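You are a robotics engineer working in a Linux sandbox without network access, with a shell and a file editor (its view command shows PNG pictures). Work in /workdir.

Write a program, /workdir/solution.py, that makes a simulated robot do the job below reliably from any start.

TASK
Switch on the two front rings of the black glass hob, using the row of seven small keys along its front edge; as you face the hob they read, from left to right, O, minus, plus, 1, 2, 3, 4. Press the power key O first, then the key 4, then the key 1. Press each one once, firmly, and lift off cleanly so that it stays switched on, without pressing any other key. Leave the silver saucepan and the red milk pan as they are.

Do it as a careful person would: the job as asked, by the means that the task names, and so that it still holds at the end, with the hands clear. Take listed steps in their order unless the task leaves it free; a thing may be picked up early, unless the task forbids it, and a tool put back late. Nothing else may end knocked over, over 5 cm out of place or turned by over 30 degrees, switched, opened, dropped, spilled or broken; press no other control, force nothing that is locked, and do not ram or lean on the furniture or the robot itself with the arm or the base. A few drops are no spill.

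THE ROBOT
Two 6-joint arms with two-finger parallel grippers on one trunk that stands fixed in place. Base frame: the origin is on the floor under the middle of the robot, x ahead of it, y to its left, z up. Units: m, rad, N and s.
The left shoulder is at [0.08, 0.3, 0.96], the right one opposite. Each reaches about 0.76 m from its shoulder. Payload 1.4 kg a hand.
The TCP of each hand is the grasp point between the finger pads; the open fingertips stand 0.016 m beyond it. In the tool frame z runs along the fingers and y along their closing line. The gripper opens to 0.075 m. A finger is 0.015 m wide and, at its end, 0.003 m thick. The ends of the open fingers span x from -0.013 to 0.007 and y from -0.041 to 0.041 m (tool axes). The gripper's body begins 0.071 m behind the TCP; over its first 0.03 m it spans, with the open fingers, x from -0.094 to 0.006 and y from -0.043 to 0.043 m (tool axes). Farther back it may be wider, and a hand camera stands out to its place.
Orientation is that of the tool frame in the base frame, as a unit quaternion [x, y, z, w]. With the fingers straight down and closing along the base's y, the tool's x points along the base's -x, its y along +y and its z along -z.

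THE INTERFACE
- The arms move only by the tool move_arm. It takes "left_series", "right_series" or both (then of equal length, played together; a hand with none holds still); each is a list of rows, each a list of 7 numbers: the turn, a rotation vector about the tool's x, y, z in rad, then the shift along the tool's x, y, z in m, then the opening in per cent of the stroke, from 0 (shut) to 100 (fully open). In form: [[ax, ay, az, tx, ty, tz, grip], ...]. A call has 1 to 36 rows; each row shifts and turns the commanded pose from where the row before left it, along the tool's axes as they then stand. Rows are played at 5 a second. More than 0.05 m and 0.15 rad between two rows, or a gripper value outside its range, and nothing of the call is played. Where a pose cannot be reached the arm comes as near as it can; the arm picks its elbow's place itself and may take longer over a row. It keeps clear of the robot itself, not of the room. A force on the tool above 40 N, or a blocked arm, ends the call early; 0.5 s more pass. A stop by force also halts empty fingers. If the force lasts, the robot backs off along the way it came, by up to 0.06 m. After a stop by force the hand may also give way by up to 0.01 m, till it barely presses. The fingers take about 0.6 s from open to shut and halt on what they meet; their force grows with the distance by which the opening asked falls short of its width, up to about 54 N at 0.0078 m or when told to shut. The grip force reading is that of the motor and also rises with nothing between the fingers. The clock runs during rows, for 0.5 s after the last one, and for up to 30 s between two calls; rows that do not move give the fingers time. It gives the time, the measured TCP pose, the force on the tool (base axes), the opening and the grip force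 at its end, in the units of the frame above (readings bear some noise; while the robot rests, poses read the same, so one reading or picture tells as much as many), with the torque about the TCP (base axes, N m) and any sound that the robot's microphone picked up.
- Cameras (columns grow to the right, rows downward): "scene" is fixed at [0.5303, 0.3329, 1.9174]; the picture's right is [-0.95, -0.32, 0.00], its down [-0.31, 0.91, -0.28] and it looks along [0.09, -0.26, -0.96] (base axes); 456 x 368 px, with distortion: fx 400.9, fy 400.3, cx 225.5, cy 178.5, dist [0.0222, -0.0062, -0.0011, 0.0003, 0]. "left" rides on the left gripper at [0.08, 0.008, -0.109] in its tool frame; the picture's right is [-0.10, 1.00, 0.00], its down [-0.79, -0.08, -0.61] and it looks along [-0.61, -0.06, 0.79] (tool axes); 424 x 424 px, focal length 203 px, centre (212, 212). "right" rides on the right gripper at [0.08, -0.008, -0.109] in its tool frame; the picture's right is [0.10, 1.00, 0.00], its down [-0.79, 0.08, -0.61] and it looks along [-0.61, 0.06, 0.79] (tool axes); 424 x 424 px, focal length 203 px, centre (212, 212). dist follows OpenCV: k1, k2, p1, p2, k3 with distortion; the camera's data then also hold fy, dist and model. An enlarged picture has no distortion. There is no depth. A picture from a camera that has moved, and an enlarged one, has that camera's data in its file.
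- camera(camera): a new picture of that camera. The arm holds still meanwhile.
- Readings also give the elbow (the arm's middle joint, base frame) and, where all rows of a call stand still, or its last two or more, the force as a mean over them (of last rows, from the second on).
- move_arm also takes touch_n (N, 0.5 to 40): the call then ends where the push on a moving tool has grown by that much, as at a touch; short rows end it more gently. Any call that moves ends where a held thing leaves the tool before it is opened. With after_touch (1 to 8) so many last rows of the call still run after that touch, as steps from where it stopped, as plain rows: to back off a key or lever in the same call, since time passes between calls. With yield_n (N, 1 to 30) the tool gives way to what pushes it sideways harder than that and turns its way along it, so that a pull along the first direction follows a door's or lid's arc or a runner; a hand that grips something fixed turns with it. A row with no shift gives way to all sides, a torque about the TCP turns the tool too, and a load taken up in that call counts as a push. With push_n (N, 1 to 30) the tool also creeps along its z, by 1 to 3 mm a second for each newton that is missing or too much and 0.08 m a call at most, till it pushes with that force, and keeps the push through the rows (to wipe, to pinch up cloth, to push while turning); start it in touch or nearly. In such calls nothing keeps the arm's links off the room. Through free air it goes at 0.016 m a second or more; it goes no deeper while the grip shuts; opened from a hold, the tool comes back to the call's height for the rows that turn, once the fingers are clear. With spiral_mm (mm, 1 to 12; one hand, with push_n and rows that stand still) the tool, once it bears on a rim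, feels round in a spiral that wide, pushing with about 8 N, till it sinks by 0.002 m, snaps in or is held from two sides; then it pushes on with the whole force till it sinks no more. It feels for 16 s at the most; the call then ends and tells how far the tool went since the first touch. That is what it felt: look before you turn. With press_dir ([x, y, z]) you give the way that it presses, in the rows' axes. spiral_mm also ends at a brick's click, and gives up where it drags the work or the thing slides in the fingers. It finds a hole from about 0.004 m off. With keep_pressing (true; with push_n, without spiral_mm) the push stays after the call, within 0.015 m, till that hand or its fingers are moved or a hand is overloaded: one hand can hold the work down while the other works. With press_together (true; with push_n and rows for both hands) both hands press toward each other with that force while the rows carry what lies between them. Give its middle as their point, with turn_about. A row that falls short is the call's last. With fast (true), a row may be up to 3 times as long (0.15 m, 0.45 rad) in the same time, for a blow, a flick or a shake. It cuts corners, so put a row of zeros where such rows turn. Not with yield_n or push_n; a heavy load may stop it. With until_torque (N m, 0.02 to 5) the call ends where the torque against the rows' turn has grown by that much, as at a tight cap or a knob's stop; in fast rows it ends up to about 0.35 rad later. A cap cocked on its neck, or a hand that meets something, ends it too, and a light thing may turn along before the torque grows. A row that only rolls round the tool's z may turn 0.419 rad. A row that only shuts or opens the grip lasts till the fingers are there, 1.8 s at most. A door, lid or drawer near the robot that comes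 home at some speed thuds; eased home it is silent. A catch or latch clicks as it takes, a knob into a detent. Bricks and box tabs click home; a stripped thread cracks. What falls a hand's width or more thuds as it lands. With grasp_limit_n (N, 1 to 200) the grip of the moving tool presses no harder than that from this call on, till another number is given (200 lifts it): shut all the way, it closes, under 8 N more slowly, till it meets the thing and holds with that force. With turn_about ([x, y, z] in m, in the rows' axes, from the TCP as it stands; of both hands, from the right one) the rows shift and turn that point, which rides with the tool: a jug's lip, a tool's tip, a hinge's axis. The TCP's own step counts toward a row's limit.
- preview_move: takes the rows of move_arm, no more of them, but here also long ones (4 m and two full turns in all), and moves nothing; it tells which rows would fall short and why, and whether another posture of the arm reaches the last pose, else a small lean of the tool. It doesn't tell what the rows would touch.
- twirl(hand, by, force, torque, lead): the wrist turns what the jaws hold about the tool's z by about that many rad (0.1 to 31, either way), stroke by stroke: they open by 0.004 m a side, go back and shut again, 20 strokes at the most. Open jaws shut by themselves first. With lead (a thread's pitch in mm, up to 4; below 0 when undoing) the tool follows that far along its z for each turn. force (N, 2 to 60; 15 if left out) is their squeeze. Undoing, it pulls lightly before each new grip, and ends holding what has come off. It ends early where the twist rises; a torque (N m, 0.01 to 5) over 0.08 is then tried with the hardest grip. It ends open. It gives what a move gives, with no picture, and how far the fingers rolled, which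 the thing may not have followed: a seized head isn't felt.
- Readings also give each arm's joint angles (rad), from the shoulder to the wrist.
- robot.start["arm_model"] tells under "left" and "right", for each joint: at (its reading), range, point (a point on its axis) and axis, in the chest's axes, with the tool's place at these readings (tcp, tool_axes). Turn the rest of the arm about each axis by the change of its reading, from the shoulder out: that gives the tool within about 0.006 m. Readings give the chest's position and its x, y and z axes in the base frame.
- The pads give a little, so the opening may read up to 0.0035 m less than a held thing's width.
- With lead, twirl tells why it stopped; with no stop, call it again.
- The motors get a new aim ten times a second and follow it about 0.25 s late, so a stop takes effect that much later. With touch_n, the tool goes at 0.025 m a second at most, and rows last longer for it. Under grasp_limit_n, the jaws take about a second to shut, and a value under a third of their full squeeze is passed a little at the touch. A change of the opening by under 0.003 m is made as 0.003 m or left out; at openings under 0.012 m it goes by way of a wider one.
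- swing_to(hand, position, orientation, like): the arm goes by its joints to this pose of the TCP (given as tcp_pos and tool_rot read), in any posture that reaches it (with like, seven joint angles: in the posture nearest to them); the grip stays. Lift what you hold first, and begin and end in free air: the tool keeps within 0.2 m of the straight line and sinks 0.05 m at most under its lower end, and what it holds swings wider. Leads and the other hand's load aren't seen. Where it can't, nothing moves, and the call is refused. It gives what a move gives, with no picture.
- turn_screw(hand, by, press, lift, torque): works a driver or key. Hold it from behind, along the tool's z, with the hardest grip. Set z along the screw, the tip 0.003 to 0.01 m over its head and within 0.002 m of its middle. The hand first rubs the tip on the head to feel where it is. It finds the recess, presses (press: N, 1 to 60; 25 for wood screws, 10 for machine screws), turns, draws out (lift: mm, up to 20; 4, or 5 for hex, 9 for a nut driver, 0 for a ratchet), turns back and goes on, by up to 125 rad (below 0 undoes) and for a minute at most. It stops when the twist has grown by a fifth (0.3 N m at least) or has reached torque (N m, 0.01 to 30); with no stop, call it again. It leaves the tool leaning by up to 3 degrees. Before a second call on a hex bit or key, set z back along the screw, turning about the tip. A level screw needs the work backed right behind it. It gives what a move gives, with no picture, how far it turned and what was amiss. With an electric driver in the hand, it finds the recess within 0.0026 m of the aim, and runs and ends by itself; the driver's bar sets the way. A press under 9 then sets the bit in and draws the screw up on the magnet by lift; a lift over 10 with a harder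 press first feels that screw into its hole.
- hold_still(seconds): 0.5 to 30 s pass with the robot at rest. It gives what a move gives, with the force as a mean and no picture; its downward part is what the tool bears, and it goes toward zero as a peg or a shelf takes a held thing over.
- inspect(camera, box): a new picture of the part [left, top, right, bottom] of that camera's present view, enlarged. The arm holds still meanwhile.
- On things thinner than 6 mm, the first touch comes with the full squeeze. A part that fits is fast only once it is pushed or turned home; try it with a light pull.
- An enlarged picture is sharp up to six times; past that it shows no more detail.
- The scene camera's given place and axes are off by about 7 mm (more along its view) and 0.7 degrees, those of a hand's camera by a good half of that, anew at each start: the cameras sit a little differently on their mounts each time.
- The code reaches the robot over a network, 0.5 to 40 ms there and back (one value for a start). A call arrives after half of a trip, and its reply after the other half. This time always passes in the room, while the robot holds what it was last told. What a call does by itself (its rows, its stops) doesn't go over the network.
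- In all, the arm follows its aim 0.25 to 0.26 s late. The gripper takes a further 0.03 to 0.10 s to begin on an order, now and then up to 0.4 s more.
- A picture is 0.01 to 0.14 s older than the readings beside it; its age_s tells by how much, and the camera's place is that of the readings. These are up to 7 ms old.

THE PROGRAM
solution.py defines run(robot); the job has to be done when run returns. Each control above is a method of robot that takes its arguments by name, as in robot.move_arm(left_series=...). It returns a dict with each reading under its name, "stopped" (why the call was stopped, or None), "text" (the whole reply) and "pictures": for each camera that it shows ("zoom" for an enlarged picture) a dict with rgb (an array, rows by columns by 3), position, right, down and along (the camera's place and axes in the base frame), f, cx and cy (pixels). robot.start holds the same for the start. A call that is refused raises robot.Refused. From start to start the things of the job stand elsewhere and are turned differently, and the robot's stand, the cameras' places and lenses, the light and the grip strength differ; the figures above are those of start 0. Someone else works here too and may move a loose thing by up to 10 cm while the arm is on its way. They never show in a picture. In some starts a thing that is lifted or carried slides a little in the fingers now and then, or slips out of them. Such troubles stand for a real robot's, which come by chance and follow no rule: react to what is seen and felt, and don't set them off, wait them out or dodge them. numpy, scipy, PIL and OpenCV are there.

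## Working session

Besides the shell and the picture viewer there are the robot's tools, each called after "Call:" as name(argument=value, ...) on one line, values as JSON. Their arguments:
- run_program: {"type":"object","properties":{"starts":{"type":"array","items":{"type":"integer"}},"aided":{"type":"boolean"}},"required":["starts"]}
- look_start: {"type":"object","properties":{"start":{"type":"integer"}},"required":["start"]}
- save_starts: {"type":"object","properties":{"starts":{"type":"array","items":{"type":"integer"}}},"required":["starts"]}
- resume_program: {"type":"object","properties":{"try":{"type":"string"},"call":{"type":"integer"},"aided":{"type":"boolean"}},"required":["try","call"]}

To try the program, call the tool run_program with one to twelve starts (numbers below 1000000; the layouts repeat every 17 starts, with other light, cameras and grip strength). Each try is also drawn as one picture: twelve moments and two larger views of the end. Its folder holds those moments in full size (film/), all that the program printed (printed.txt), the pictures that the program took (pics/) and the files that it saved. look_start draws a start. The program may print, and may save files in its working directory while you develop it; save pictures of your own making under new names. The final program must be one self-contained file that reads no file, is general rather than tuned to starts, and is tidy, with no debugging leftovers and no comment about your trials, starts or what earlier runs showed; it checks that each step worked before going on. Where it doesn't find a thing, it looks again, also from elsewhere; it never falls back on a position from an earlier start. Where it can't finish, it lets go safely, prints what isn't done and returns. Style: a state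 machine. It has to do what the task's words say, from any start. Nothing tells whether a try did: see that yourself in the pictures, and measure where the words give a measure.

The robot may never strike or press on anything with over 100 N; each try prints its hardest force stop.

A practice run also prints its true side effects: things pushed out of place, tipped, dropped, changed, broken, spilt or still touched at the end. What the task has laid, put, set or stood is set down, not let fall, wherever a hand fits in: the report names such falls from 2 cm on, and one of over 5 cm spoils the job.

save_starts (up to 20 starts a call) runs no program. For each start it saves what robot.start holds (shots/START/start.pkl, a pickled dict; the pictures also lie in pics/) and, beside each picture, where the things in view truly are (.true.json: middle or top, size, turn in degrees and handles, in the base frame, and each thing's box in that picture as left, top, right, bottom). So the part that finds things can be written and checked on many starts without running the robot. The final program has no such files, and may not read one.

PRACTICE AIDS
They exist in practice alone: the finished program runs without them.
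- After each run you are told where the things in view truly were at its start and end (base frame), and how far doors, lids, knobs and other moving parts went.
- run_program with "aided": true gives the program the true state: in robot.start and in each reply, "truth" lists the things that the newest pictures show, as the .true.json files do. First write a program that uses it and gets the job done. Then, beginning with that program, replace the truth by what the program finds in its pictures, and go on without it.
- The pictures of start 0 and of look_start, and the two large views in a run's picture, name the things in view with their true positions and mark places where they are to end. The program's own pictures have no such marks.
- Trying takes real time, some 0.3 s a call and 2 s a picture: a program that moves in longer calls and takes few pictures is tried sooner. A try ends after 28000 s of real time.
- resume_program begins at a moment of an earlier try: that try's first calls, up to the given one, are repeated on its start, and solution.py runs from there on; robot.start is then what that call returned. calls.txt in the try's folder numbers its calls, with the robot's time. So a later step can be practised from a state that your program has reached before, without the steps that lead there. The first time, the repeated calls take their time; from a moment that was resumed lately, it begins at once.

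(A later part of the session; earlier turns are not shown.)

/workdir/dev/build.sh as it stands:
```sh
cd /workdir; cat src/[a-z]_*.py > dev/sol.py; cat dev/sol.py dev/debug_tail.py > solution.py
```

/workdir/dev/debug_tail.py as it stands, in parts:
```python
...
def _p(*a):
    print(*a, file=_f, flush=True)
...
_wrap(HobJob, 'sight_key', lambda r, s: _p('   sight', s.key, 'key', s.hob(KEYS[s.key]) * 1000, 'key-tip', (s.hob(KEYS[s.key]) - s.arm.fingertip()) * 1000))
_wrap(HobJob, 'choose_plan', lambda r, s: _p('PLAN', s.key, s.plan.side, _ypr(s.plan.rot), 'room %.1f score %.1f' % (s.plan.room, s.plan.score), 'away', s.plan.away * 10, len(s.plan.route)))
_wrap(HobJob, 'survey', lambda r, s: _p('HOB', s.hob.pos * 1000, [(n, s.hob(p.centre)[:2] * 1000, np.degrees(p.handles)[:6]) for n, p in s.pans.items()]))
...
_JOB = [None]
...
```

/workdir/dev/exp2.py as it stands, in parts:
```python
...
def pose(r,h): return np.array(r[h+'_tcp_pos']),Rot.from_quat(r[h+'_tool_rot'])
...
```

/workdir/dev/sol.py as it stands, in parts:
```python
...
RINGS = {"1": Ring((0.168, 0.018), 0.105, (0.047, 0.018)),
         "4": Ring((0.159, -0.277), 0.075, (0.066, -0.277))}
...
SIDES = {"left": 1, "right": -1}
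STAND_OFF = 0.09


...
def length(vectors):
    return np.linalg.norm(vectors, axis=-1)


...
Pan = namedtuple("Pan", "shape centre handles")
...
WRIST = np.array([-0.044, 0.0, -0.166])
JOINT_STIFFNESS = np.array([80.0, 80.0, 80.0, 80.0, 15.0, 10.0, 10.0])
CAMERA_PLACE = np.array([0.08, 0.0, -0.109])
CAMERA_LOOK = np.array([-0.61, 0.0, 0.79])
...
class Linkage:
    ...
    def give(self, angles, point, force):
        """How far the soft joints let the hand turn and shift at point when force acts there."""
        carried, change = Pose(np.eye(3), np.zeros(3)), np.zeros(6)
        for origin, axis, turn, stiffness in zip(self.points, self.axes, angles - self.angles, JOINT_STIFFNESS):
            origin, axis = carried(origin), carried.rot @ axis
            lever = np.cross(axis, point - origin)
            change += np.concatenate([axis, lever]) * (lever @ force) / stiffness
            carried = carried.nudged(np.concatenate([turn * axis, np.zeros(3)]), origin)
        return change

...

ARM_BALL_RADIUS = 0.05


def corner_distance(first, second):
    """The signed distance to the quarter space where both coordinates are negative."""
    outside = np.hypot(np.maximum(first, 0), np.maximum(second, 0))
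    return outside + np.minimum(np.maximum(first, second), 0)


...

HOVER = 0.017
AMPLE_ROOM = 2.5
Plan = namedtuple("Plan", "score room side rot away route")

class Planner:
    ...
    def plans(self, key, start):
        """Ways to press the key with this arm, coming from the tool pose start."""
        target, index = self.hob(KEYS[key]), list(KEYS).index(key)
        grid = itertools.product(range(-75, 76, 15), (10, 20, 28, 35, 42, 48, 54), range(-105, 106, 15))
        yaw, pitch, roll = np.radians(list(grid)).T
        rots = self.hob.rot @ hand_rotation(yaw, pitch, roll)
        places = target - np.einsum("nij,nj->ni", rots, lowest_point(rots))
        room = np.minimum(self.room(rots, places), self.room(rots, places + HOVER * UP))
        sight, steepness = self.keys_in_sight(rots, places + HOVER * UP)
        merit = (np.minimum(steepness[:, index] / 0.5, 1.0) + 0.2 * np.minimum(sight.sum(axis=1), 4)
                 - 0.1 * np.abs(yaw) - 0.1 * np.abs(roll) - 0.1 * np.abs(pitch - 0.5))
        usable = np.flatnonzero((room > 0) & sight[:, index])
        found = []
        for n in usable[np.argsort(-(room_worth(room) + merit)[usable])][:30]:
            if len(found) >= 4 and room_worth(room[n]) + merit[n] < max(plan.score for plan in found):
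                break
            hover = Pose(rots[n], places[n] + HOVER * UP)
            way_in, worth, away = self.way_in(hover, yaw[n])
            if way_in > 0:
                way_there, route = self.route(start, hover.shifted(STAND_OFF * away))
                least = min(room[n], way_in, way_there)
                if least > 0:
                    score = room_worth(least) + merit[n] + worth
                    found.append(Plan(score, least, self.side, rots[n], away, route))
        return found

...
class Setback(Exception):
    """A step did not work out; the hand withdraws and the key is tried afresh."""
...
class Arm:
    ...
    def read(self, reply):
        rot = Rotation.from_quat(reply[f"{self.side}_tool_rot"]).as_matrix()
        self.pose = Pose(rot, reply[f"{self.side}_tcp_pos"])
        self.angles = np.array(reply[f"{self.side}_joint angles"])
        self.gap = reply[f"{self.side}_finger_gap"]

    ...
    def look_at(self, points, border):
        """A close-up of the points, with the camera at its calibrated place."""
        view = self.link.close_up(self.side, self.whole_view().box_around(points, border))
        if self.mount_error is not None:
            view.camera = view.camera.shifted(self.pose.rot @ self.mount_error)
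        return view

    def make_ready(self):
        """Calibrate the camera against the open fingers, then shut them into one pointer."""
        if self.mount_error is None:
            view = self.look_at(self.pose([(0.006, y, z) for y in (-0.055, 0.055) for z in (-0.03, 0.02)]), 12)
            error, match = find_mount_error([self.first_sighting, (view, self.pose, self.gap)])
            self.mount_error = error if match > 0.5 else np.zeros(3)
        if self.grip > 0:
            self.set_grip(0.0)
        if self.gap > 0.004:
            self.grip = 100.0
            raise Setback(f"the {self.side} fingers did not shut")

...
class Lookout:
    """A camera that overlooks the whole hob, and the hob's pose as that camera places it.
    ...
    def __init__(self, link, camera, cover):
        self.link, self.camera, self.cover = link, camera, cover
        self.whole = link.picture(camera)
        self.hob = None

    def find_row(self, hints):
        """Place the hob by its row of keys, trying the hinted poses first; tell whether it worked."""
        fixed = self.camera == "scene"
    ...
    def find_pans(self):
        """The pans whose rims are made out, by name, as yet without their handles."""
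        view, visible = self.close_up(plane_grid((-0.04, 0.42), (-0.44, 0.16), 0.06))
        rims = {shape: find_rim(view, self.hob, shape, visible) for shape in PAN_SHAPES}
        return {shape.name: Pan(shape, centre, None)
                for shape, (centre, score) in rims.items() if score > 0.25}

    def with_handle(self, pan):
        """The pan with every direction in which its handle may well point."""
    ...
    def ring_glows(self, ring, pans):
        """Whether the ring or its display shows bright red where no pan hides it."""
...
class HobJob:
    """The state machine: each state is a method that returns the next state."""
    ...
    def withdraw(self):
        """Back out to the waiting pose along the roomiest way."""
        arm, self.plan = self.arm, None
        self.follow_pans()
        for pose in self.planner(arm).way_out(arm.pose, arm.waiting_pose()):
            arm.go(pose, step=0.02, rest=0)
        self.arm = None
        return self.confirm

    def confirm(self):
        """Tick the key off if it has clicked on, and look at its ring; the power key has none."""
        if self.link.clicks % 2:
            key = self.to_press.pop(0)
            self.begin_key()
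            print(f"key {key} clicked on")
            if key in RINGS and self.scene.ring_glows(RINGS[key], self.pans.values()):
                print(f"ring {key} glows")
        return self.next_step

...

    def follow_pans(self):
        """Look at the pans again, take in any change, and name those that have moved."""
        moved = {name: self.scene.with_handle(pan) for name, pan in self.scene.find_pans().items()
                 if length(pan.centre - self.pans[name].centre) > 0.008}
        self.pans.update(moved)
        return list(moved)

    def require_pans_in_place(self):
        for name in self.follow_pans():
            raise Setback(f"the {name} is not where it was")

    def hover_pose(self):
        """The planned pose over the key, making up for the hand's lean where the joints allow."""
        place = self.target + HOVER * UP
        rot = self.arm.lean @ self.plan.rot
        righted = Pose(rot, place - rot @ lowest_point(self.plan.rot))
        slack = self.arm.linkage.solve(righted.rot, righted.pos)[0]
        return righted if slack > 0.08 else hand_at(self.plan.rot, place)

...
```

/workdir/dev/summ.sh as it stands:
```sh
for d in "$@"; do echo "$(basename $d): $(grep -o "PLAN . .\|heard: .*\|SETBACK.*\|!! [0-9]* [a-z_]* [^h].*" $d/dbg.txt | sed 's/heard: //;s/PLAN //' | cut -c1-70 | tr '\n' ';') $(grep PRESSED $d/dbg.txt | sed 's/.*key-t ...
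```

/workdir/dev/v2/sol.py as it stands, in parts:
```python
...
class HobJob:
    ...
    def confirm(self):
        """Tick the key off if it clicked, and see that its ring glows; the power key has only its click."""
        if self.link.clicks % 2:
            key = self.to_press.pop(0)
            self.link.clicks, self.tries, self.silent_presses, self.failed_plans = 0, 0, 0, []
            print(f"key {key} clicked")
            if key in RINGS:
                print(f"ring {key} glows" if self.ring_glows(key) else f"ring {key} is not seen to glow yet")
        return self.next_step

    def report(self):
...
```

```bash
cd /workdir && python3 - <<'EOF'
import re
p='src/f_plan.py'; s=open(p).read()
s=s.replace('''        for origin, axis, turn, stiffness in zip(self.points, self.axes, angles - self.angles, JOINT_STIFFNESS):
''','''        joints = zip(self.points, self.axes, angles - self.angles, JOINT_STIFFNESS)
        for origin, axis, turn, stiffness in joints:
''')
s=s.replace('''ARM_BALL_RADIUS = 0.05


def corner_distance''','''def corner_distance''')
s=s.replace('''JOINT_STIFFNESS = np.array([80.0, 80.0, 80.0, 80.0, 15.0, 10.0, 10.0])
''','''JOINT_STIFFNESS = np.array([80.0, 80.0, 80.0, 80.0, 15.0, 10.0, 10.0])   # N m / rad
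ARM_BALL_RADIUS = 0.05
''')
s=s.replace('''AMPLE_ROOM = 2.5
Plan = namedtuple("Plan", "score room side rot away route")''','''AMPLE_ROOM = 2.5
Plan = namedtuple("Plan", "score side rot away route")''')
s=s.replace("found.append(Plan(score, least, self.side, rots[n], away, route))","found.append(Plan(score, self.side, rots[n], away, route))")
s=s.replace('''HOVER = 0.017
''','''HOVER = 0.017        # m from the fingertips down to the key, before the press
STAND_OFF = 0.09     # m from there to where the straight approach begins
''')
open(p,'w').write(s)
p='src/a_head.py'; s=open(p).read()
s=s.replace('STAND_OFF = 0.09\n','')
open(p,'w').write(s)
p='src/g_arm.py'; s=open(p).read()
s=s.replace('''            view = self.look_at(self.pose([(0.006, y, z) for y in (-0.055, 0.055) for z in (-0.03, 0.02)]), 12)
''','''            fingers = self.pose([(0.006, y, z) for y in (-0.055, 0.055) for z in (-0.03, 0.02)])
            view = self.look_at(fingers, 12)
''')
open(p,'w').write(s)
p='dev/debug_tail.py'; s=open(p).read()
s=s.replace("'room %.1f score %.1f' % (s.plan.room, s.plan.score)","'score %.1f' % s.plan.score")
open(p,'w').write(s)
EOF
sh dev/build.sh; awk 'length>110' dev/sol.py; grep -n "\.room\b" dev/sol.py | head -20
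python3 - <<'EOF'
import ast,collections,re
src=open('/workdir/dev/sol.py').read()
t=ast.parse(src)
names=set()
for n in ast.walk(t):
    if isinstance(n,(ast.FunctionDef,ast.ClassDef)): names.add(n.name)
    if isinstance(n,ast.Name) and isinstance(n.ctx,ast.Store): names.add(n.id)
    if isinstance(n,ast.Attribute) and isinstance(n.ctx,ast.Store): names.add(n.attr)
    if isinstance(n,ast.arg): names.add(n.arg)
    if isinstance(n,ast.alias): names.add(n.asname or n.name)
for n in sorted(names):
    if len(re.findall(r'\b'+n+r'\b',src))<2: print('unused',n)
EOF
```

```text
651:            room = self.room(*trace([start] + way), extra=0.005)[1:].min()
665:        room = np.minimum(self.room(rots, places), self.room(rots, places + HOVER * UP))
691:            room = self.room(rots, hover.pos + steps * away, extra=0.05 * steps).min()
703:            room = self.room(*trace([pose, clear], 0.012))[1:].min()
unused __call__
unused __matmul__
```

Call:
run_program(starts=[153])

```text
start 153: the program ran to its end; ended at 88 s after 75 calls; force stops 0; side effects: none; picture: runs/020_start153/film.png
truly, at the start (base frame, m): hob power key middle [0.554, 0.258, 0.911], slid to -0.0 (shut 0.0, open 0.002); hob four zone key middle [0.554, -0.002, 0.911], slid to -0.0 (shut 0.0, open 0.002); hob one zone key middle [0.554, 0.118, 0.911], slid to -0.0 (shut 0.0, open 0.002); hob two zone key middle [0.554, 0.078, 0.911], slid to -0.0 (shut 0.0, open 0.002); hob three zone key middle [0.554, 0.038, 0.911], slid to -0.0 (shut 0.0, open 0.002); hob plus key middle [0.554, 0.178, 0.911], slid to -0.0 (shut 0.0, open 0.002); hob minus key middle [0.554, 0.218, 0.911], slid to -0.0 (shut 0.0, open 0.002); milk pan middle [0.647, 0.047, 0.962], turned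 -178.0 degrees; saucepan middle [0.798, 0.256, 0.97], turned 0.0 degrees; oven function knob middle [0.498, 0.276, 0.8], turned to -0.0 degrees (shut 0.0, open 180.0); oven temperature knob middle [0.498, -0.022, 0.8], turned to -0.0 degrees (shut 0.0, open 260.0); white tub middle [0.325, 0.635, 0.92], turned 0.0 degrees; lid middle [0.325, 0.635, 0.935], turned 0.0 degrees; oven manual middle [0.735, 0.515, 0.915], turned 42.0 degrees; fridge door middle [0.527, -0.665, 1.065], turned to 0.0 degrees (shut 0.0, open 100.0); oven door middle [0.517, 0.128, 0.509], turned to -0.0 degrees (shut 0.0, open 86.0)
truly, at the end (base frame, m): hob power key middle [0.554, 0.258, 0.911], slid to -0.0 (shut 0.0, open 0.002); hob four zone key middle [0.554, -0.002, 0.911], slid to -0.0 (shut 0.0, open 0.002); hob one zone key middle [0.554, 0.118, 0.911], slid to -0.0 (shut 0.0, open 0.002); hob two zone key middle [0.554, 0.078, 0.911], slid to -0.0 (shut 0.0, open 0.002); hob three zone key middle [0.554, 0.038, 0.911], slid to -0.0 (shut 0.0, open 0.002); hob plus key middle [0.554, 0.178, 0.911], slid to -0.0 (shut 0.0, open 0.002); hob minus key middle [0.554, 0.218, 0.911], slid to -0.0 (shut 0.0, open 0.002); milk pan middle [0.647, 0.047, 0.962], turned -178.0 degrees; saucepan middle [0.798, 0.256, 0.97], turned 0.0 degrees; oven function knob middle [0.498, 0.276, 0.8], turned to -0.0 degrees (shut 0.0, open 180.0); lid middle [0.325, 0.635, 0.935], turned 0.0 degrees; white tub middle [0.325, 0.635, 0.92], turned 0.0 degrees; oven temperature knob middle [0.498, -0.022, 0.8], turned to -0.0 degrees (shut 0.0, open 260.0); fridge door middle [0.527, -0.665, 1.065], turned to 0.0 degrees (shut 0.0, open 100.0)
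truly, parts that move: hob power key slides from 0 (shut) to 2 (open) mm: -0 at the start, -0 to 1.4 on the way, -0 at the end; hob four zone key slides from 0 (shut) to 2 (open) mm: -0 at the start, -0 to 1.2 on the way, -0 at the end; hob one zone key slides from 0 (shut) to 2 (open) mm: -0 at the start, -0 to 1.3 on the way, -0 at the end; hob two zone key slides from 0 (shut) to 2 (open) mm: -0 at the start, -0 to -0 on the way, -0 at the end; hob three zone key slides from 0 (shut) to 2 (open) mm: -0 at the start, -0 to -0 on the way, -0 at the end; hob plus key slides from 0 (shut) to 2 (open) mm: -0 at the start, -0 to -0 on the way, -0 at the end; hob minus key slides from 0 (shut) to 2 (open) mm: -0 at the start, -0 to -0 on the way, -0 at the end; oven function knob turns from 0 (shut) to 180 (open) degrees: -0 at the start, -0 to -0 on the way, -0 at the end
key O clicked on
key 4 clicked on
ring 4 glows
key 1 clicked on
ring 1 glows
done: both front rings are on
```

View /workdir/runs/020_start153/film.png

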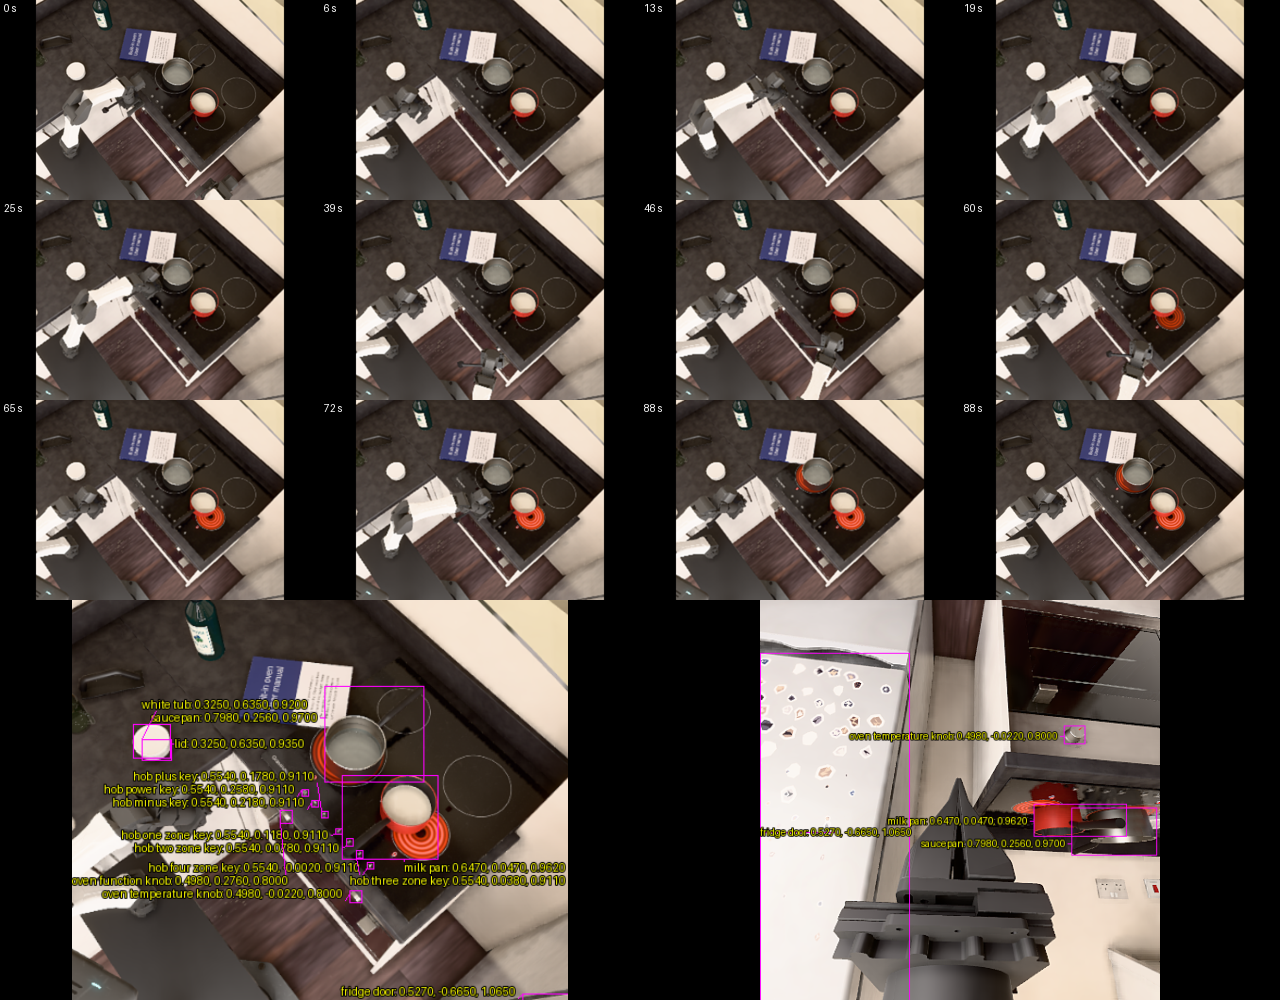

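```bash
cd /workdir && sh dev/summ.sh runs/020_start153; cat runs/020_start153/dbg.txt | cut -c1-170 | head -130
```

```text
020_start153: O l;click;4 r;click;1 l;click;  [ 0. -0.9 2.3]  [-1. -0.8 3.3]  [-0.4 -0.5 0.9]  cpu 13.8
   mv 1 l tip [359.4 298.9 886.5] lag [ 2.4 -0.7 -2.2] rot [-0.   0.  -0.1] F [6.8 0.6 0.4]
   mv 2 l tip [ 288.2  300.3 1039.5] lag [ 0.7 -0.4 -2.7] rot [ 0.1  0.4 -0.2] F [-0.2 -0.7 -1.1]
   mv 3 r tip [ 360.8 -302.7  887.2] lag [ 2.7 -0.3 -1.2] rot [ 0.  -0.  -0.1] F [4.8 0.1 0.7]
   mv 4 r tip [ 289.5 -300.4 1040.3] lag [ 2.2 -0.7 -0.9] rot [-0.1  0.  -0. ] F [ 1.9 -0.5  1.5]
   fit 6 f1670 -:0.95 4:0.97 3:0.96 +:0.96 1:0.95 2:0.95 O:0.95 rot [-0.1 -0.   0.4]
   rim 7 milk pan [ 168.5 -207.5] 0.55
   rim 7 saucepan [168.5  -2. ] 0.73
   handle 8 milk pan 183 1.04 2nd 0.10
   handle 9 saucepan 1 0.91 2nd 0.27
HOB [549.1 252.1 908.5] [('milk pan', array([719.1,  45.8]), array([183.])), ('saucepan', array([717.6, 251.3]), array([1.]))]
   mount [ 4.8 -3.6 -2.4] 0.82
   mv 12 l tip [ 288.3  300.7 1039.8] lag [ 0.8  0.  -2.4] rot [ 0.2  0.3 -0.2] F [-0.2 -1.9 -0.2]
PLAN O left (-15 28 0) score 5.7 away [-8.9 -0.1  4.5] 1
   rim 13 milk pan [ 168.5 -207.5] 0.56
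   rim 13 saucepan [168.5  -2. ] 0.73
   mv 14 l tip [464.  254.1 969.1] lag [-3.8  2.6  0.9] rot [0.1 0.3 0.7] F [-3.9  0.4 -2.2]
   fit 15 f542 1:0.93 +:0.96 O:0.95 -:0.86 rot [ 0.9 -0.5  1.5]
   sight O key [551.3 256.7 909.9] key-tip [ 87.2   2.4 -59.2]
   rim 16 milk pan [ 168.5 -207.5] 0.53
   rim 16 saucepan [168.5  -2. ] 0.74
   mv 17 l tip [520.5 252.3 944.5] lag [-2.4 -1.4  2.4] rot [-0.3 -0.2  0. ] F [-5.1  0.2 -2.4]
   fit 18 f643 O:0.94 +:0.95 -:0.92 rot [ 0.9 -0.7  1.7]
   sight O key [552.1 258.2 911.2] key-tip [ 31.5   5.9 -33.3]
   rim 19 milk pan [ 168.5 -207.5] 0.55
   rim 19 saucepan [168.5  -2. ] 0.74
   mv 20 l tip [553.2 256.6 929.2] lag [-1.4 -3.   3.4] rot [-0.3 -0.3 -0.4] F [-6.1  0.  -1.3]
   fit 21 f590 O:0.95 +:0.94 -:0.92 rot [ 0.7 -0.9  1.5]
   sight O key [552.9 258.1 912. ] key-tip [ -0.3   1.5 -17.2]
   !! 22 move_arm heard: click
   mv 22 l tip [552.5 259.5 908.6] lag [18.9 -3.4 36. ] rot [-0.9 -6.8 -0.3] F [ 3.8 -0.1 10.5]
   fit 23 f422 1:0.84 +:0.95 -:0.90 rot [ 0.8 -0.7  1.7]
   sight O key [552.5 258.6 910.9] key-tip [ 0.  -0.9  2.3]
PRESSED O (-15 28 0) key-tip [ 0.  -0.9  2.3] lag [18.9 -3.4 36. ]
   mv 24 l tip [553.7 258.2 927.6] lag [-0.8 -1.4 -3.2] rot [-0.4 -0.  -0.3] F [-1.4  0.4 -0.3]
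   rim 25 milk pan [ 168.5 -207.5] 0.55
   rim 25 saucepan [168.5  -2. ] 0.71
   mv 26 l tip [477.6 259.8 970.8] lag [ 3.4  0.8 -0.2] rot [-0.2 -0.5 -0.4] F [5.1 0.3 1.2]
   mv 27 l tip [ 288.8  299.3 1041.6] lag [ 2.2 -0.1  1.4] rot [-0.  -0.5 -0.3] F [ 1.2 -1.3  1.1]
   rim 28 milk pan [ 168.5 -207.5] 0.55
   rim 28 saucepan [168.5  -2. ] 0.74
   handle 29 milk pan 183 1.05 2nd 0.11
   handle 30 saucepan 1 0.90 2nd 0.28
HOB [552.9 258.1 912. ] [('milk pan', array([722.9,  51.9]), array([183.])), ('saucepan', array([721.4, 257.4]), array([1.]))]
   mount [-1.2  0.6  2.7] 0.86
   mv 33 r tip [ 288.6 -300.4 1041.2] lag [ 1.2 -0.7 -0. ] rot [-0.1 -0.3 -0. ] F [ 1.1 -0.2  1.7]
PLAN 4 right (30 48 75) score 5.0 away [-8.9 -0.1  4.5] 2
   rim 34 milk pan [ 168.5 -207.5] 0.55
   rim 34 saucepan [168.5  -2. ] 0.73
   mv 35 r tip [419.9  -4.  966.9] lag [-3.  -2.1 -2.3] rot [-0.2  0.7  0.3] F [-2.  -2.7 -0.3]
   rim 36 milk pan [ 168.5 -207.5] 0.54
   rim 36 saucepan [168.5  -2. ] 0.73
   mv 37 r tip [475.9  -0.5 972.1] lag [-1.6 -0.3  0.4] rot [ 0.1 -0.1  0.1] F [-3.9 -1.9 -1.3]
   fit 38 f548 2:0.88 3:0.94 4:0.94 1:0.93 rot [ 1.5 -1.4 -1.2]
   sight 4 key [553.5   2.1 921.4] key-tip [ 77.6   2.6 -50.7]
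   rim 39 milk pan [ 168.5 -207.5] 0.55
   rim 39 saucepan [168.5  -2. ] 0.73
   mv 40 r tip [519.8   1.6 954.2] lag [-2.9 -0.4  0.2] rot [-0.3  0.4  0. ] F [-2.8 -1.8 -0.2]
   fit 41 f648 2:0.90 3:0.92 4:0.90 rot [ 1.5 -1.5 -1.2]
   sight 4 key [553.5   1.5 921.9] key-tip [ 33.7  -0.1 -32.3]
   rim 42 milk pan [ 168.5 -207.5] 0.56
   rim 42 saucepan [168.5  -2. ] 0.73
   mv 43 r tip [552.9   1.2 938.9] lag [-3.5 -0.7  0.1] rot [-0.3  0.4  0. ] F [-5.1 -0.4 -0.7]
   fit 44 f570 2:0.90 4:0.91 3:0.90 rot [ 1.4 -1.5 -1.1]
   sight 4 key [553.4   1.1 922.2] key-tip [  0.5  -0.1 -16.7]
   !! 45 move_arm heard: click
   mv 46 r tip [553.7   1.8 915.6] lag [21.3 18.2 60.5] rot [ 6.6 -8.4  0.6] F [-5.  -3.3  8. ]
   fit 47 f552 2:0.88 3:0.93 rot [ 1.1 -1.1 -1.1]
   sight 4 key [552.6   1.  918.9] key-tip [-1.  -0.8  3.3]
PRESSED 4 (30 48 75) key-tip [-1.  -0.8  3.3] lag [21.3 18.2 60.5]
   mv 48 r tip [553.6   2.2 929.9] lag [ -2.7   0.4 -13.9] rot [-0.1  1.4  0.4] F [ 0.5  1.  -2.5]
   rim 49 milk pan [ 168.5 -207.5] 0.57
   rim 49 saucepan [168.5  -2. ] 0.74
   mv 50 r tip [479.    3.5 983.7] lag [ 2.9  2.1 -0.5] rot [ 0.4 -0.1  0.4] F [6.5 2.6 1.1]
   mv 51 r tip [420.2  -1.1 966.3] lag [ 0.1 -0.5 -4.2] rot [-0.5  0.3  0.3] F [-2.1 -1.1 -0.8]
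   mv 52 r tip [ 290.4 -299.4 1040. ] lag [ 0.6 -0.2 -4.2] rot [ 0.2  0.6 -0.2] F [ 0.9  2.2 -2.3]
   glow 53 scene 0.075 True
   rim 54 milk pan [ 168.5 -207.5] 0.49
   rim 54 saucepan [168.5  -2. ] 0.73
   handle 55 milk pan 183 1.04 2nd 0.12
   handle 56 saucepan 0 0.87 2nd 0.28
HOB [551.5 261.1 922.2] [('milk pan', array([721.5,  54.8]), array([183.])), ('saucepan', array([720. , 260.3]), array([0.]))]
PLAN 1 left (-30 35 -15) score 5.7 away [-8.9 -0.1  4.5] 1
   rim 58 milk pan [ 168.5 -207.5] 0.49
   rim 58 saucepan [168.5  -2. ] 0.73
   mv 59 l tip [467.1 125.5 978.5] lag [-2.7  4.7  0.5] rot [ 0.2 -0.1  0.3] F [-3.2  1.8 -1.7]
   fit 60 f460 2:0.96 -:0.96 1:0.95 3:0.92 +:0.91 rot [0.2 0.7 1.2]
   sight 1 key [554.5 116.5 911.7] key-tip [ 87.5  -8.8 -66.9]
   rim 61 milk pan [ 168.5 -207.5] 0.47
   rim 61 saucepan [168.5  -2. ] 0.74
   mv 62 l tip [521.9 112.4 946.6] lag [-3.1  0.8  2.4] rot [-0.  -0.   0.4] F [-5.4  1.  -1.7]
   fit 63 f495 +:0.91 2:0.96 1:0.94 rot [0.2 0.6 1.5]
   sight 1 key [555.3 117.8 911.9] key-tip [ 33.3   5.4 -34.7]
   rim 64 milk pan [ 168.5 -207.5] 0.47
   rim 64 saucepan [168.5  -2. ] 0.74
   mv 65 l tip [558.1 116.5 930.8] lag [-0.4 -0.4  4.2] rot [-0.3 -0.5  0.2] F [-6.1  1.7 -1.5]
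   fit 66 f437 +:0.91 1:0.95 2:0.93 rot [0.2 0.7 1.3]
   sight 1 key [554.8 116.8 911.9] key-tip [ -3.3   0.3 -18.9]
   !! 67 move_arm heard: click
   mv 67 l tip [554.6 117.1 908.6] lag [ 20.7 -10.3  43.7] rot [-3.5 -7.2 -0.3] F [-6.6  2.4  7.7]
   fit 68 f362 3:0.83 2:0.89 +:0.87 1:0.81 rot [0.3 1.  0.9]
   sight 1 key [554.3 116.7 909.5] key-tip [-0.4 -0.5  0.9]
PRESSED 1 (-30 35 -15) key-tip [-0.4 -0.5  0.9] lag [ 20.7 -10.3  43.7]
   mv 69 l tip [557.4 115.8 935.1] lag [-1.1 -1.1  3.5] rot [-0.5 -0.5 -0. ] F [-2.4  0.6 -0.6]
   rim 70 milk pan [ 168.5 -207.5] 0.47
   rim 70 saucepan [168.5  -2. ] 0.71
   mv 71 l tip [481.9 116.9 970.5] lag [ 4.   0.6 -1.3] rot [-0.2 -0.2 -0.1] F [ 5.7 -1.1  2.4]
   mv 72 l tip [ 288.4  299.9 1042.5] lag [2.3 0.4 1.2] rot [-0.1 -0.6  0.1] F [1.3 1.5 0. ]
   glow 73 scene 0.105 True
   glow 74 scene 0.105 True
   glow 75 scene 0.075 True
cpu 13.855002334
```

```bash
cd /workdir && cat > dev/fault_tail.py <<'EOF'

# ---- fault injection (dev only)
_done = set()
def _once(tag):
    if tag in _done: return False
    _done.add(tag); _p('INJECT', tag); return True
_req = HobJob.require_pans_in_place
_cnt = [0]
def _req2(s):
    if s.key == 'O' and s.sighted:
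        _cnt[0] += 1
        if _cnt[0] == 2 and _once('pan moved'):
            p = s.pans['saucepan']; s.pans['saucepan'] = p._replace(centre=p.centre + (0.05, 0, 0))
    _req(s)
HobJob.require_pans_in_place = _req2
_press = HobJob.press
def press(s):
    if s.key == '4' and _once('silent'):
        s.silent_presses += 1
        raise Setback('key 4 did not click')
    return _press(s)
HobJob.press = press
_fp = Lookout.find_pans
def _fp2(s):
    j = _JOB[0]
    if s.camera == 'scene' and j.to_press and j.key == '1' and not j.pans and _once('pans hidden'):
        return {}
    return _fp(s)
Lookout.find_pans = _fp2
_rg = Lookout.ring_glows
def _rg2(s, ring, pans):
    if s.camera == 'scene' and not _JOB[0].to_press: return False
    return _rg(s, ring, pans)
Lookout.ring_glows = _rg2
_fr = Lookout.find_row
def _fr2(s, hints):
    if s.camera == 'scene' and not _JOB[0].setbacks and _JOB[0].key == 'O':
        _p('INJECT no row'); return False
    return _fr(s, hints)
Lookout.find_row = _fr2
EOF
cat dev/sol.py dev/debug_tail.py dev/fault_tail.py > solution.py; python3 -c "import ast;ast.parse(open('/workdir/solution.py').read())"
```

```text
(no output)
```

Call:
run_program(starts=[154], aided=true)

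```text
start 154: the program ran to its end; ended at 134 s after 130 calls; force stops 0; side effects: none; picture: runs/021_start154/film.png
truly, at the start (base frame, m): hob power key middle [0.504, 0.308, 0.911], slid to -0.0 (shut 0.0, open 0.002); hob four zone key middle [0.504, 0.048, 0.911], slid to -0.0 (shut 0.0, open 0.002); hob one zone key middle [0.504, 0.168, 0.911], slid to -0.0 (shut 0.0, open 0.002); hob two zone key middle [0.504, 0.128, 0.911], slid to -0.0 (shut 0.0, open 0.002); hob three zone key middle [0.504, 0.088, 0.911], slid to -0.0 (shut 0.0, open 0.002); hob plus key middle [0.504, 0.228, 0.911], slid to -0.0 (shut 0.0, open 0.002); hob minus key middle [0.504, 0.268, 0.911], slid to -0.0 (shut 0.0, open 0.002); milk pan middle [0.66, 0.016, 0.962], turned -1.0 degrees; saucepan middle [0.704, 0.236, 0.97], turned -16.0 degrees; oven function knob middle [0.448, 0.326, 0.8], turned to -0.0 degrees (shut 0.0, open 180.0); oven temperature knob middle [0.448, 0.028, 0.8], turned to -0.0 degrees (shut 0.0, open 260.0); fridge door middle [0.477, -0.615, 1.065], turned to 0.0 degrees (shut 0.0, open 100.0); oven door middle [0.467, 0.178, 0.509], turned to -0.0 degrees (shut 0.0, open 86.0)
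truly, at the end (base frame, m): hob power key middle [0.504, 0.308, 0.911], slid to -0.0 (shut 0.0, open 0.002); hob four zone key middle [0.504, 0.048, 0.911], slid to -0.0 (shut 0.0, open 0.002); hob one zone key middle [0.504, 0.168, 0.911], slid to -0.0 (shut 0.0, open 0.002); hob two zone key middle [0.504, 0.128, 0.911], slid to -0.0 (shut 0.0, open 0.002); hob three zone key middle [0.504, 0.088, 0.911], slid to -0.0 (shut 0.0, open 0.002); hob plus key middle [0.504, 0.228, 0.911], slid to -0.0 (shut 0.0, open 0.002); hob minus key middle [0.504, 0.268, 0.911], slid to -0.0 (shut 0.0, open 0.002); milk pan middle [0.66, 0.016, 0.962], turned -1.0 degrees; saucepan middle [0.704, 0.236, 0.97], turned -16.0 degrees; oven function knob middle [0.448, 0.326, 0.8], turned to -0.0 degrees (shut 0.0, open 180.0); fridge door middle [0.477, -0.615, 1.065], turned to 0.0 degrees (shut 0.0, open 100.0); oven temperature knob middle [0.448, 0.028, 0.8], turned to -0.0 degrees (shut 0.0, open 260.0)
truly, parts that move: hob power key slides from 0 (shut) to 2 (open) mm: -0 at the start, -0 to 1.2 on the way, -0 at the end; hob four zone key slides from 0 (shut) to 2 (open) mm: -0 at the start, -0 to 1.2 on the way, -0 at the end; hob one zone key slides from 0 (shut) to 2 (open) mm: -0 at the start, -0 to 1.4 on the way, -0 at the end; hob two zone key slides from 0 (shut) to 2 (open) mm: -0 at the start, -0 to -0 on the way, -0 at the end; hob three zone key slides from 0 (shut) to 2 (open) mm: -0 at the start, -0 to -0 on the way, -0 at the end; hob plus key slides from 0 (shut) to 2 (open) mm: -0 at the start, -0 to -0 on the way, -0 at the end; hob minus key slides from 0 (shut) to 2 (open) mm: -0 at the start, -0 to -0 on the way, -0 at the end; oven function knob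 turns from 0 (shut) to 180 (open) degrees: -0 at the start, -0 to -0 on the way, -0 at the end
travel: the milk pan is not where it was
close_in: the saucepan is not where it was
key O clicked on
press: key 4 did not click
key 4 clicked on
ring 4 glows
key 1 clicked on
done: both front rings are on
```

```bash
cd /workdir && sh dev/summ.sh runs/021_start154; grep -v "   mv\|   rim" runs/021_start154/dbg.txt | cut -c1-170
```

```text
021_start154: O l;SETBACK the milk pan is not where it was;O l;SETBACK the saucepan is not where it was;O l;click;4 l;SETBACK key 4 did not click;4 r;click;1 l;click;  [-5. 0.4 1.4]  [-4.5 -3.1 0. ]  [-1.6 -0.1 1.7]  cpu 27.6
INJECT no row
   fit 7 f397 1:0.97 3:0.97 4:0.97 +:0.98 -:0.97 2:0.95 O:0.95 rot [-0.5 -0.   0.5]
   handle 9 milk pan 359 1.24 2nd 0.13
   handle 10 saucepan 344 0.86 2nd 0.30
HOB [492.5 304.6 906.7] [('milk pan', array([573.4,  16.7]), array([359.])), ('saucepan', array([618. , 255.6]), array([344.]))]
   mount [-5.7  2.7  0.3] 0.79
PLAN O left (0 42 45) score 5.6 away [-8.9 -0.1  4.5] 1
   handle 16 milk pan 357 1.12 2nd 0.32
   handle 17 saucepan 344 1.16 2nd 0.03
SETBACK the milk pan is not where it was
   fit 21 f1426 2:0.93 -:0.95 +:0.94 O:0.94 1:0.93 3:0.92 4:0.92 rot [-0.  -0.   0.1]
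   handle 23 milk pan 357 1.02 2nd 0.33
   handle 24 saucepan 343 1.20 2nd 0.06
HOB [518.3 307.6 915.8] [('milk pan', array([598.6,  17.7]), array([357.])), ('saucepan', array([644.8, 257.7]), array([343.]))]
PLAN O left (-15 42 45) score 5.6 away [-8.9 -0.   4.5] 1
   fit 28 f578 1:0.96 -:0.98 +:0.97 2:0.96 O:0.95 rot [-0.6  2.6  0.3]
   sight O key [506.6 309.5 908.5] key-tip [ 67.7   2.4 -66.4]
   fit 31 f762 O:0.95 -:0.97 1:0.96 +:0.94 rot [-0.7  2.7  0.3]
   sight O key [505.9 309.5 908.4] key-tip [ 36.4   0.4 -28.9]
INJECT pan moved
   handle 33 saucepan 345 1.18 2nd 0.07
SETBACK the saucepan is not where it was
   fit 38 f1426 O:0.94 -:0.95 +:0.94 1:0.93 2:0.93 3:0.92 4:0.92 rot [-0.  -0.   0.1]
   handle 40 milk pan 357 1.01 2nd 0.32
   handle 41 saucepan 343 1.20 2nd 0.07
HOB [518.3 307.6 915.8] [('milk pan', array([598.6,  17.7]), array([357.])), ('saucepan', array([644.8, 257.7]), array([343.]))]
PLAN O left (0 42 30) score 5.6 away [-8.9 -0.   4.5] 1
   fit 45 f570 O:0.94 -:0.98 +:0.97 rot [-0.7  2.3 -0.3]
   sight O key [507.2 308.6 908.2] key-tip [ 73.3   0.3 -69.5]
   fit 48 f706 +:0.97 -:0.97 O:0.92 rot [-0.9  2.5 -0.3]
   sight O key [507.1 309.6 907.7] key-tip [ 35.    1.4 -30.2]
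   fit 51 f657 O:0.92 -:0.96 +:0.95 rot [-1.   2.6 -0.4]
   sight O key [506.8 308.9 907. ] key-tip [ -0.1  -0.4 -18.7]
   !! 52 move_arm heard: click
   fit 53 f484 +:0.91 -:0.95 1:0.91 O:0.90 rot [-1.1  3.   0.4]
   sight O key [503.7 309.  905.6] key-tip [-5.   0.4  1.4]
PRESSED O (0 42 30) key-tip [-5.   0.4  1.4] lag [25.2  1.3 36.4]
   handle 59 milk pan 357 1.03 2nd 0.33
   handle 60 saucepan 343 1.19 2nd 0.08
HOB [506.8 308.9 907. ] [('milk pan', array([587.1,  19. ]), array([357.])), ('saucepan', array([633.3, 259.1]), array([343.]))]
PLAN 4 left (15 42 -45) score 5.1 away [-8.9 -0.   4.5] 1
   fit 64 f602 +:0.88 4:0.97 2:0.96 3:0.96 1:0.95 rot [0.  2.2 0.1]
   sight 4 key [506.1  50.8 910.9] key-tip [ 82.4   1.  -55.2]
   fit 67 f797 1:0.95 2:0.94 3:0.92 4:0.92 rot [-0.1  2.1  0.4]
   sight 4 key [506.4  51.7 910.5] key-tip [ 34.    0.7 -35.6]
   fit 70 f769 2:0.94 4:0.90 3:0.90 1:0.89 rot [-0.1  2.2  0.5]
   sight 4 key [506.3  51.4 909.9] key-tip [ -0.1   0.3 -19.6]
INJECT silent
SETBACK key 4 did not click
   fit 75 f1426 O:0.94 -:0.95 +:0.94 1:0.93 2:0.93 3:0.92 4:0.92 rot [-0.  -0.   0.1]
   handle 77 milk pan 357 1.03 2nd 0.32
   handle 78 saucepan 343 1.19 2nd 0.10
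HOB [518.3 307.6 915.8] [('milk pan', array([598.6,  17.7]), array([357.])), ('saucepan', array([644.8, 257.7]), array([343.]))]
   mount [ 4.5 -2.1 -1.8] 0.78
PLAN 4 right (15 48 -45) score 5.0 away [-8.9 -0.   4.5] 2
   fit 86 f578 1:0.93 3:0.93 2:0.93 4:0.93 rot [ 4.6  2.6 -3.3]
   sight 4 key [506.8  49.1 917.8] key-tip [ 69.5   2.3 -55.4]
   fit 89 f755 1:0.89 2:0.92 3:0.91 4:0.90 rot [ 4.4  2.9 -3.6]
   sight 4 key [505.7  50.2 916.6] key-tip [ 29.9   1.1 -36.8]
   fit 92 f736 2:0.89 3:0.89 4:0.89 1:0.72 rot [ 4.3  3.1 -3.7]
   sight 4 key [504.4  50.  915.5] key-tip [ -1.9  -2.2 -19.6]
   !! 93 move_arm heard: click
   fit 95 f769 1:0.67 2:0.84 3:0.81 4:0.78 rot [ 4.5  3.8 -4.1]
   sight 4 key [499.4  49.5 912. ] key-tip [-4.5 -3.1  0. ]
PRESSED 4 (15 48 -45) key-tip [-4.5 -3.1  0. ] lag [26. 15. 67.]
   glow 101 scene 0.075 True
INJECT pans hidden
   fit 104 f414 O:0.95 +:0.98 -:0.97 1:0.97 3:0.97 2:0.97 4:0.96 rot [-0.6  2.2  0.4]
   handle 106 milk pan 357 0.80 2nd 0.14
   handle 107 saucepan 344 0.89 2nd 0.35
HOB [504.2 310.  915.5] [('milk pan', array([586. ,  18.6]), array([357.])), ('saucepan', array([632.2, 260.1]), array([344.]))]
PLAN 1 left (0 35 0) score 5.7 away [-8.9 -0.   4.5] 1
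   fit 112 f471 -:0.96 +:0.97 3:0.97 1:0.97 2:0.96 rot [-0.2  1.2  0.1]
   sight 1 key [504.4 170.2 908.2] key-tip [ 85.   -2.7 -62.3]
   fit 115 f507 +:0.98 1:0.96 2:0.95 rot [-0.3  1.1  0.3]
   sight 1 key [505.  171.2 908.6] key-tip [ 32.7   3.4 -34.4]
   fit 118 f442 2:0.96 +:0.98 1:0.96 rot [-0.3  1.   0.3]
   sight 1 key [505.1 171.1 909. ] key-tip [  0.5  -0.1 -16.7]
   !! 119 move_arm heard: click
   fit 120 f336 +:0.98 3:0.96 2:0.95 rot [-0.2  1.2  0.4]
   sight 1 key [504.3 170.9 908.2] key-tip [-1.6 -0.1  1.7]
PRESSED 1 (0 35 0) key-tip [-1.6 -0.1  1.7] lag [19.  -5.1 34. ]
   fit 127 f412 -:0.97 +:0.98 1:0.98 3:0.97 2:0.96 4:0.96 O:0.96 rot [-0.6  1.8  0.3]
   glow 128 left 0.105 True
   glow 129 left 0.075 True
cpu 27.641391171000002
```

View /workdir/runs/021_start154/film.png

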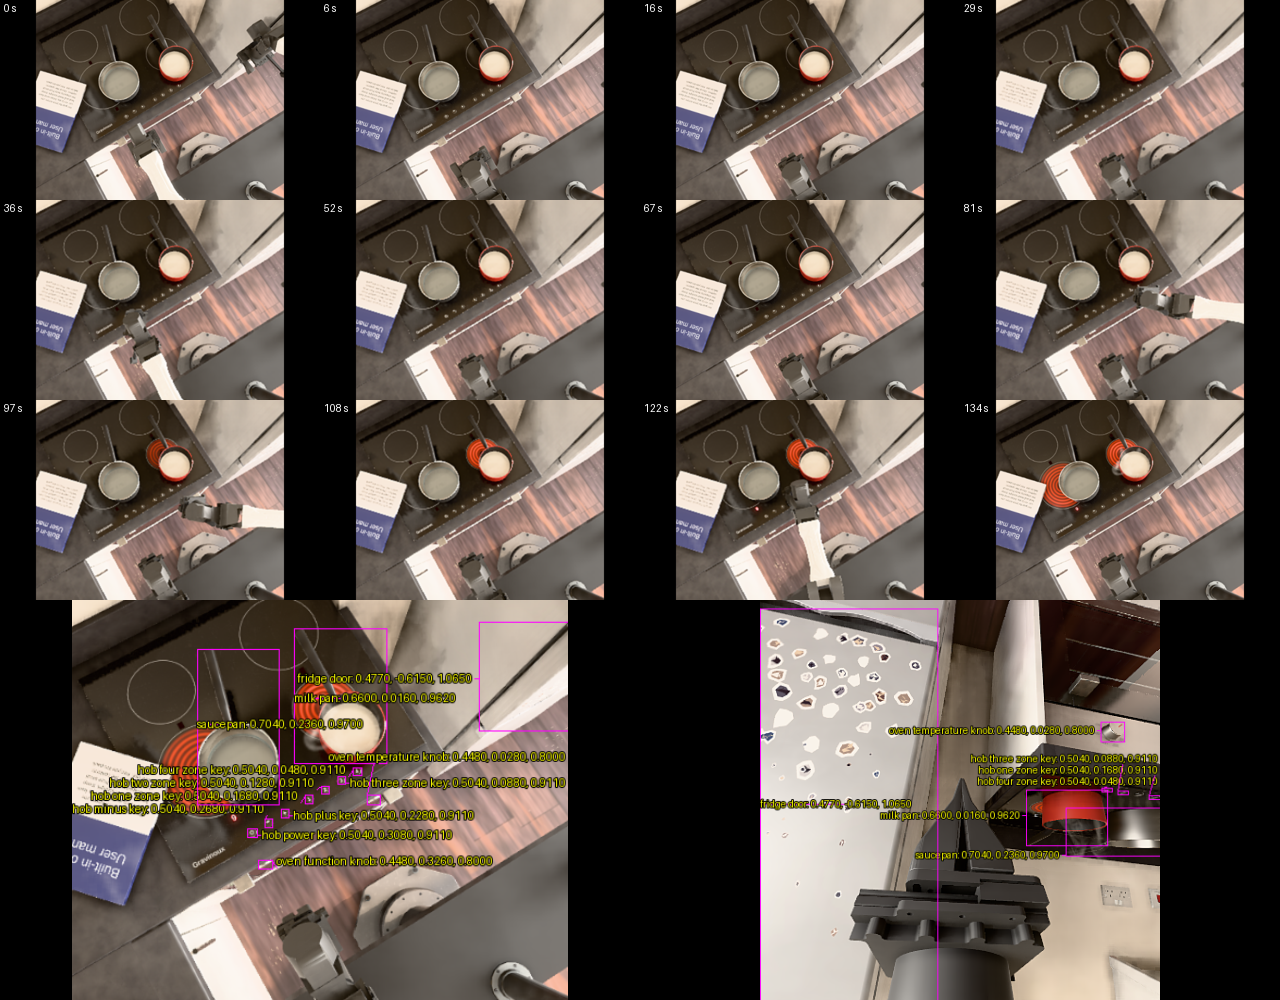

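```bash
cd /workdir && python3 - <<'EOF'
p='src/h_look.py'; s=open(p).read()
s=s.replace('''        self.hob = None

    def find_row''','''        self.hob = None
        self.last_seen = {}

    def find_row''')
s=s.replace('''        return {shape.name: Pan(shape, centre, None)
                for shape, (centre, score) in rims.items() if score > 0.25}
''','''        pans = {shape.name: Pan(shape, centre, None)
                for shape, (centre, score) in rims.items() if score > 0.25}
        self.last_seen.update(pans)
        return pans

    def moved_pans(self):
        """The pans that have moved since this camera last saw them, by name."""
        before = dict(self.last_seen)
        return {name: self.with_handle(pan) for name, pan in self.find_pans().items()
                if length(pan.centre - before.get(name, pan).centre) > 0.008}
''')
open(p,'w').write(s)
p='src/i_job.py'; s=open(p).read()
old=s[s.index('    def follow_pans(self):'):s.index('    def hover_pose(self):')]
new='''    def require_pans_in_place(self):
        moved = self.scene.moved_pans()
        if moved:
            self.pans.update(moved)
            raise Setback("the " + " and the ".join(moved) + " moved")

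'''
s=s.replace(old,new)
s=s.replace('''        self.follow_pans()
        for pose in self.planner''','''        self.pans.update(self.scene.moved_pans())
        for pose in self.planner''')
s=s.replace('''            if key in RINGS and self.scene.ring_glows(RINGS[key], self.pans.values()):
                print(f"ring {key} glows")
''','''            if key in RINGS:
                glows = self.scene.ring_glows(RINGS[key], self.pans.values())
                print(f"ring {key} glows" if glows else f"ring {key} is not yet seen to glow")
''')
open(p,'w').write(s)
p='dev/fault_tail.py'; s=open(p).read()
s=s.replace("p = s.pans['saucepan']; s.pans['saucepan'] = p._replace(centre=p.centre + (0.05, 0, 0))","p = s.scene.last_seen['saucepan']; s.scene.last_seen['saucepan'] = p._replace(centre=p.centre + (0.05, 0, 0))")
s=s.replace("if s.camera == 'scene' and not _JOB[0].setbacks and _JOB[0].key == 'O':","if s.camera == 'scene':")
open(p,'w').write(s)
EOF
sh dev/build.sh; grep -n follow_pans dev/sol.py dev/debug_tail.py; cat dev/sol.py dev/debug_tail.py dev/fault_tail.py > solution.py; python3 -c "import ast;ast.parse(open('/workdir/solution.py').read())"
```

```text
(no output)
```

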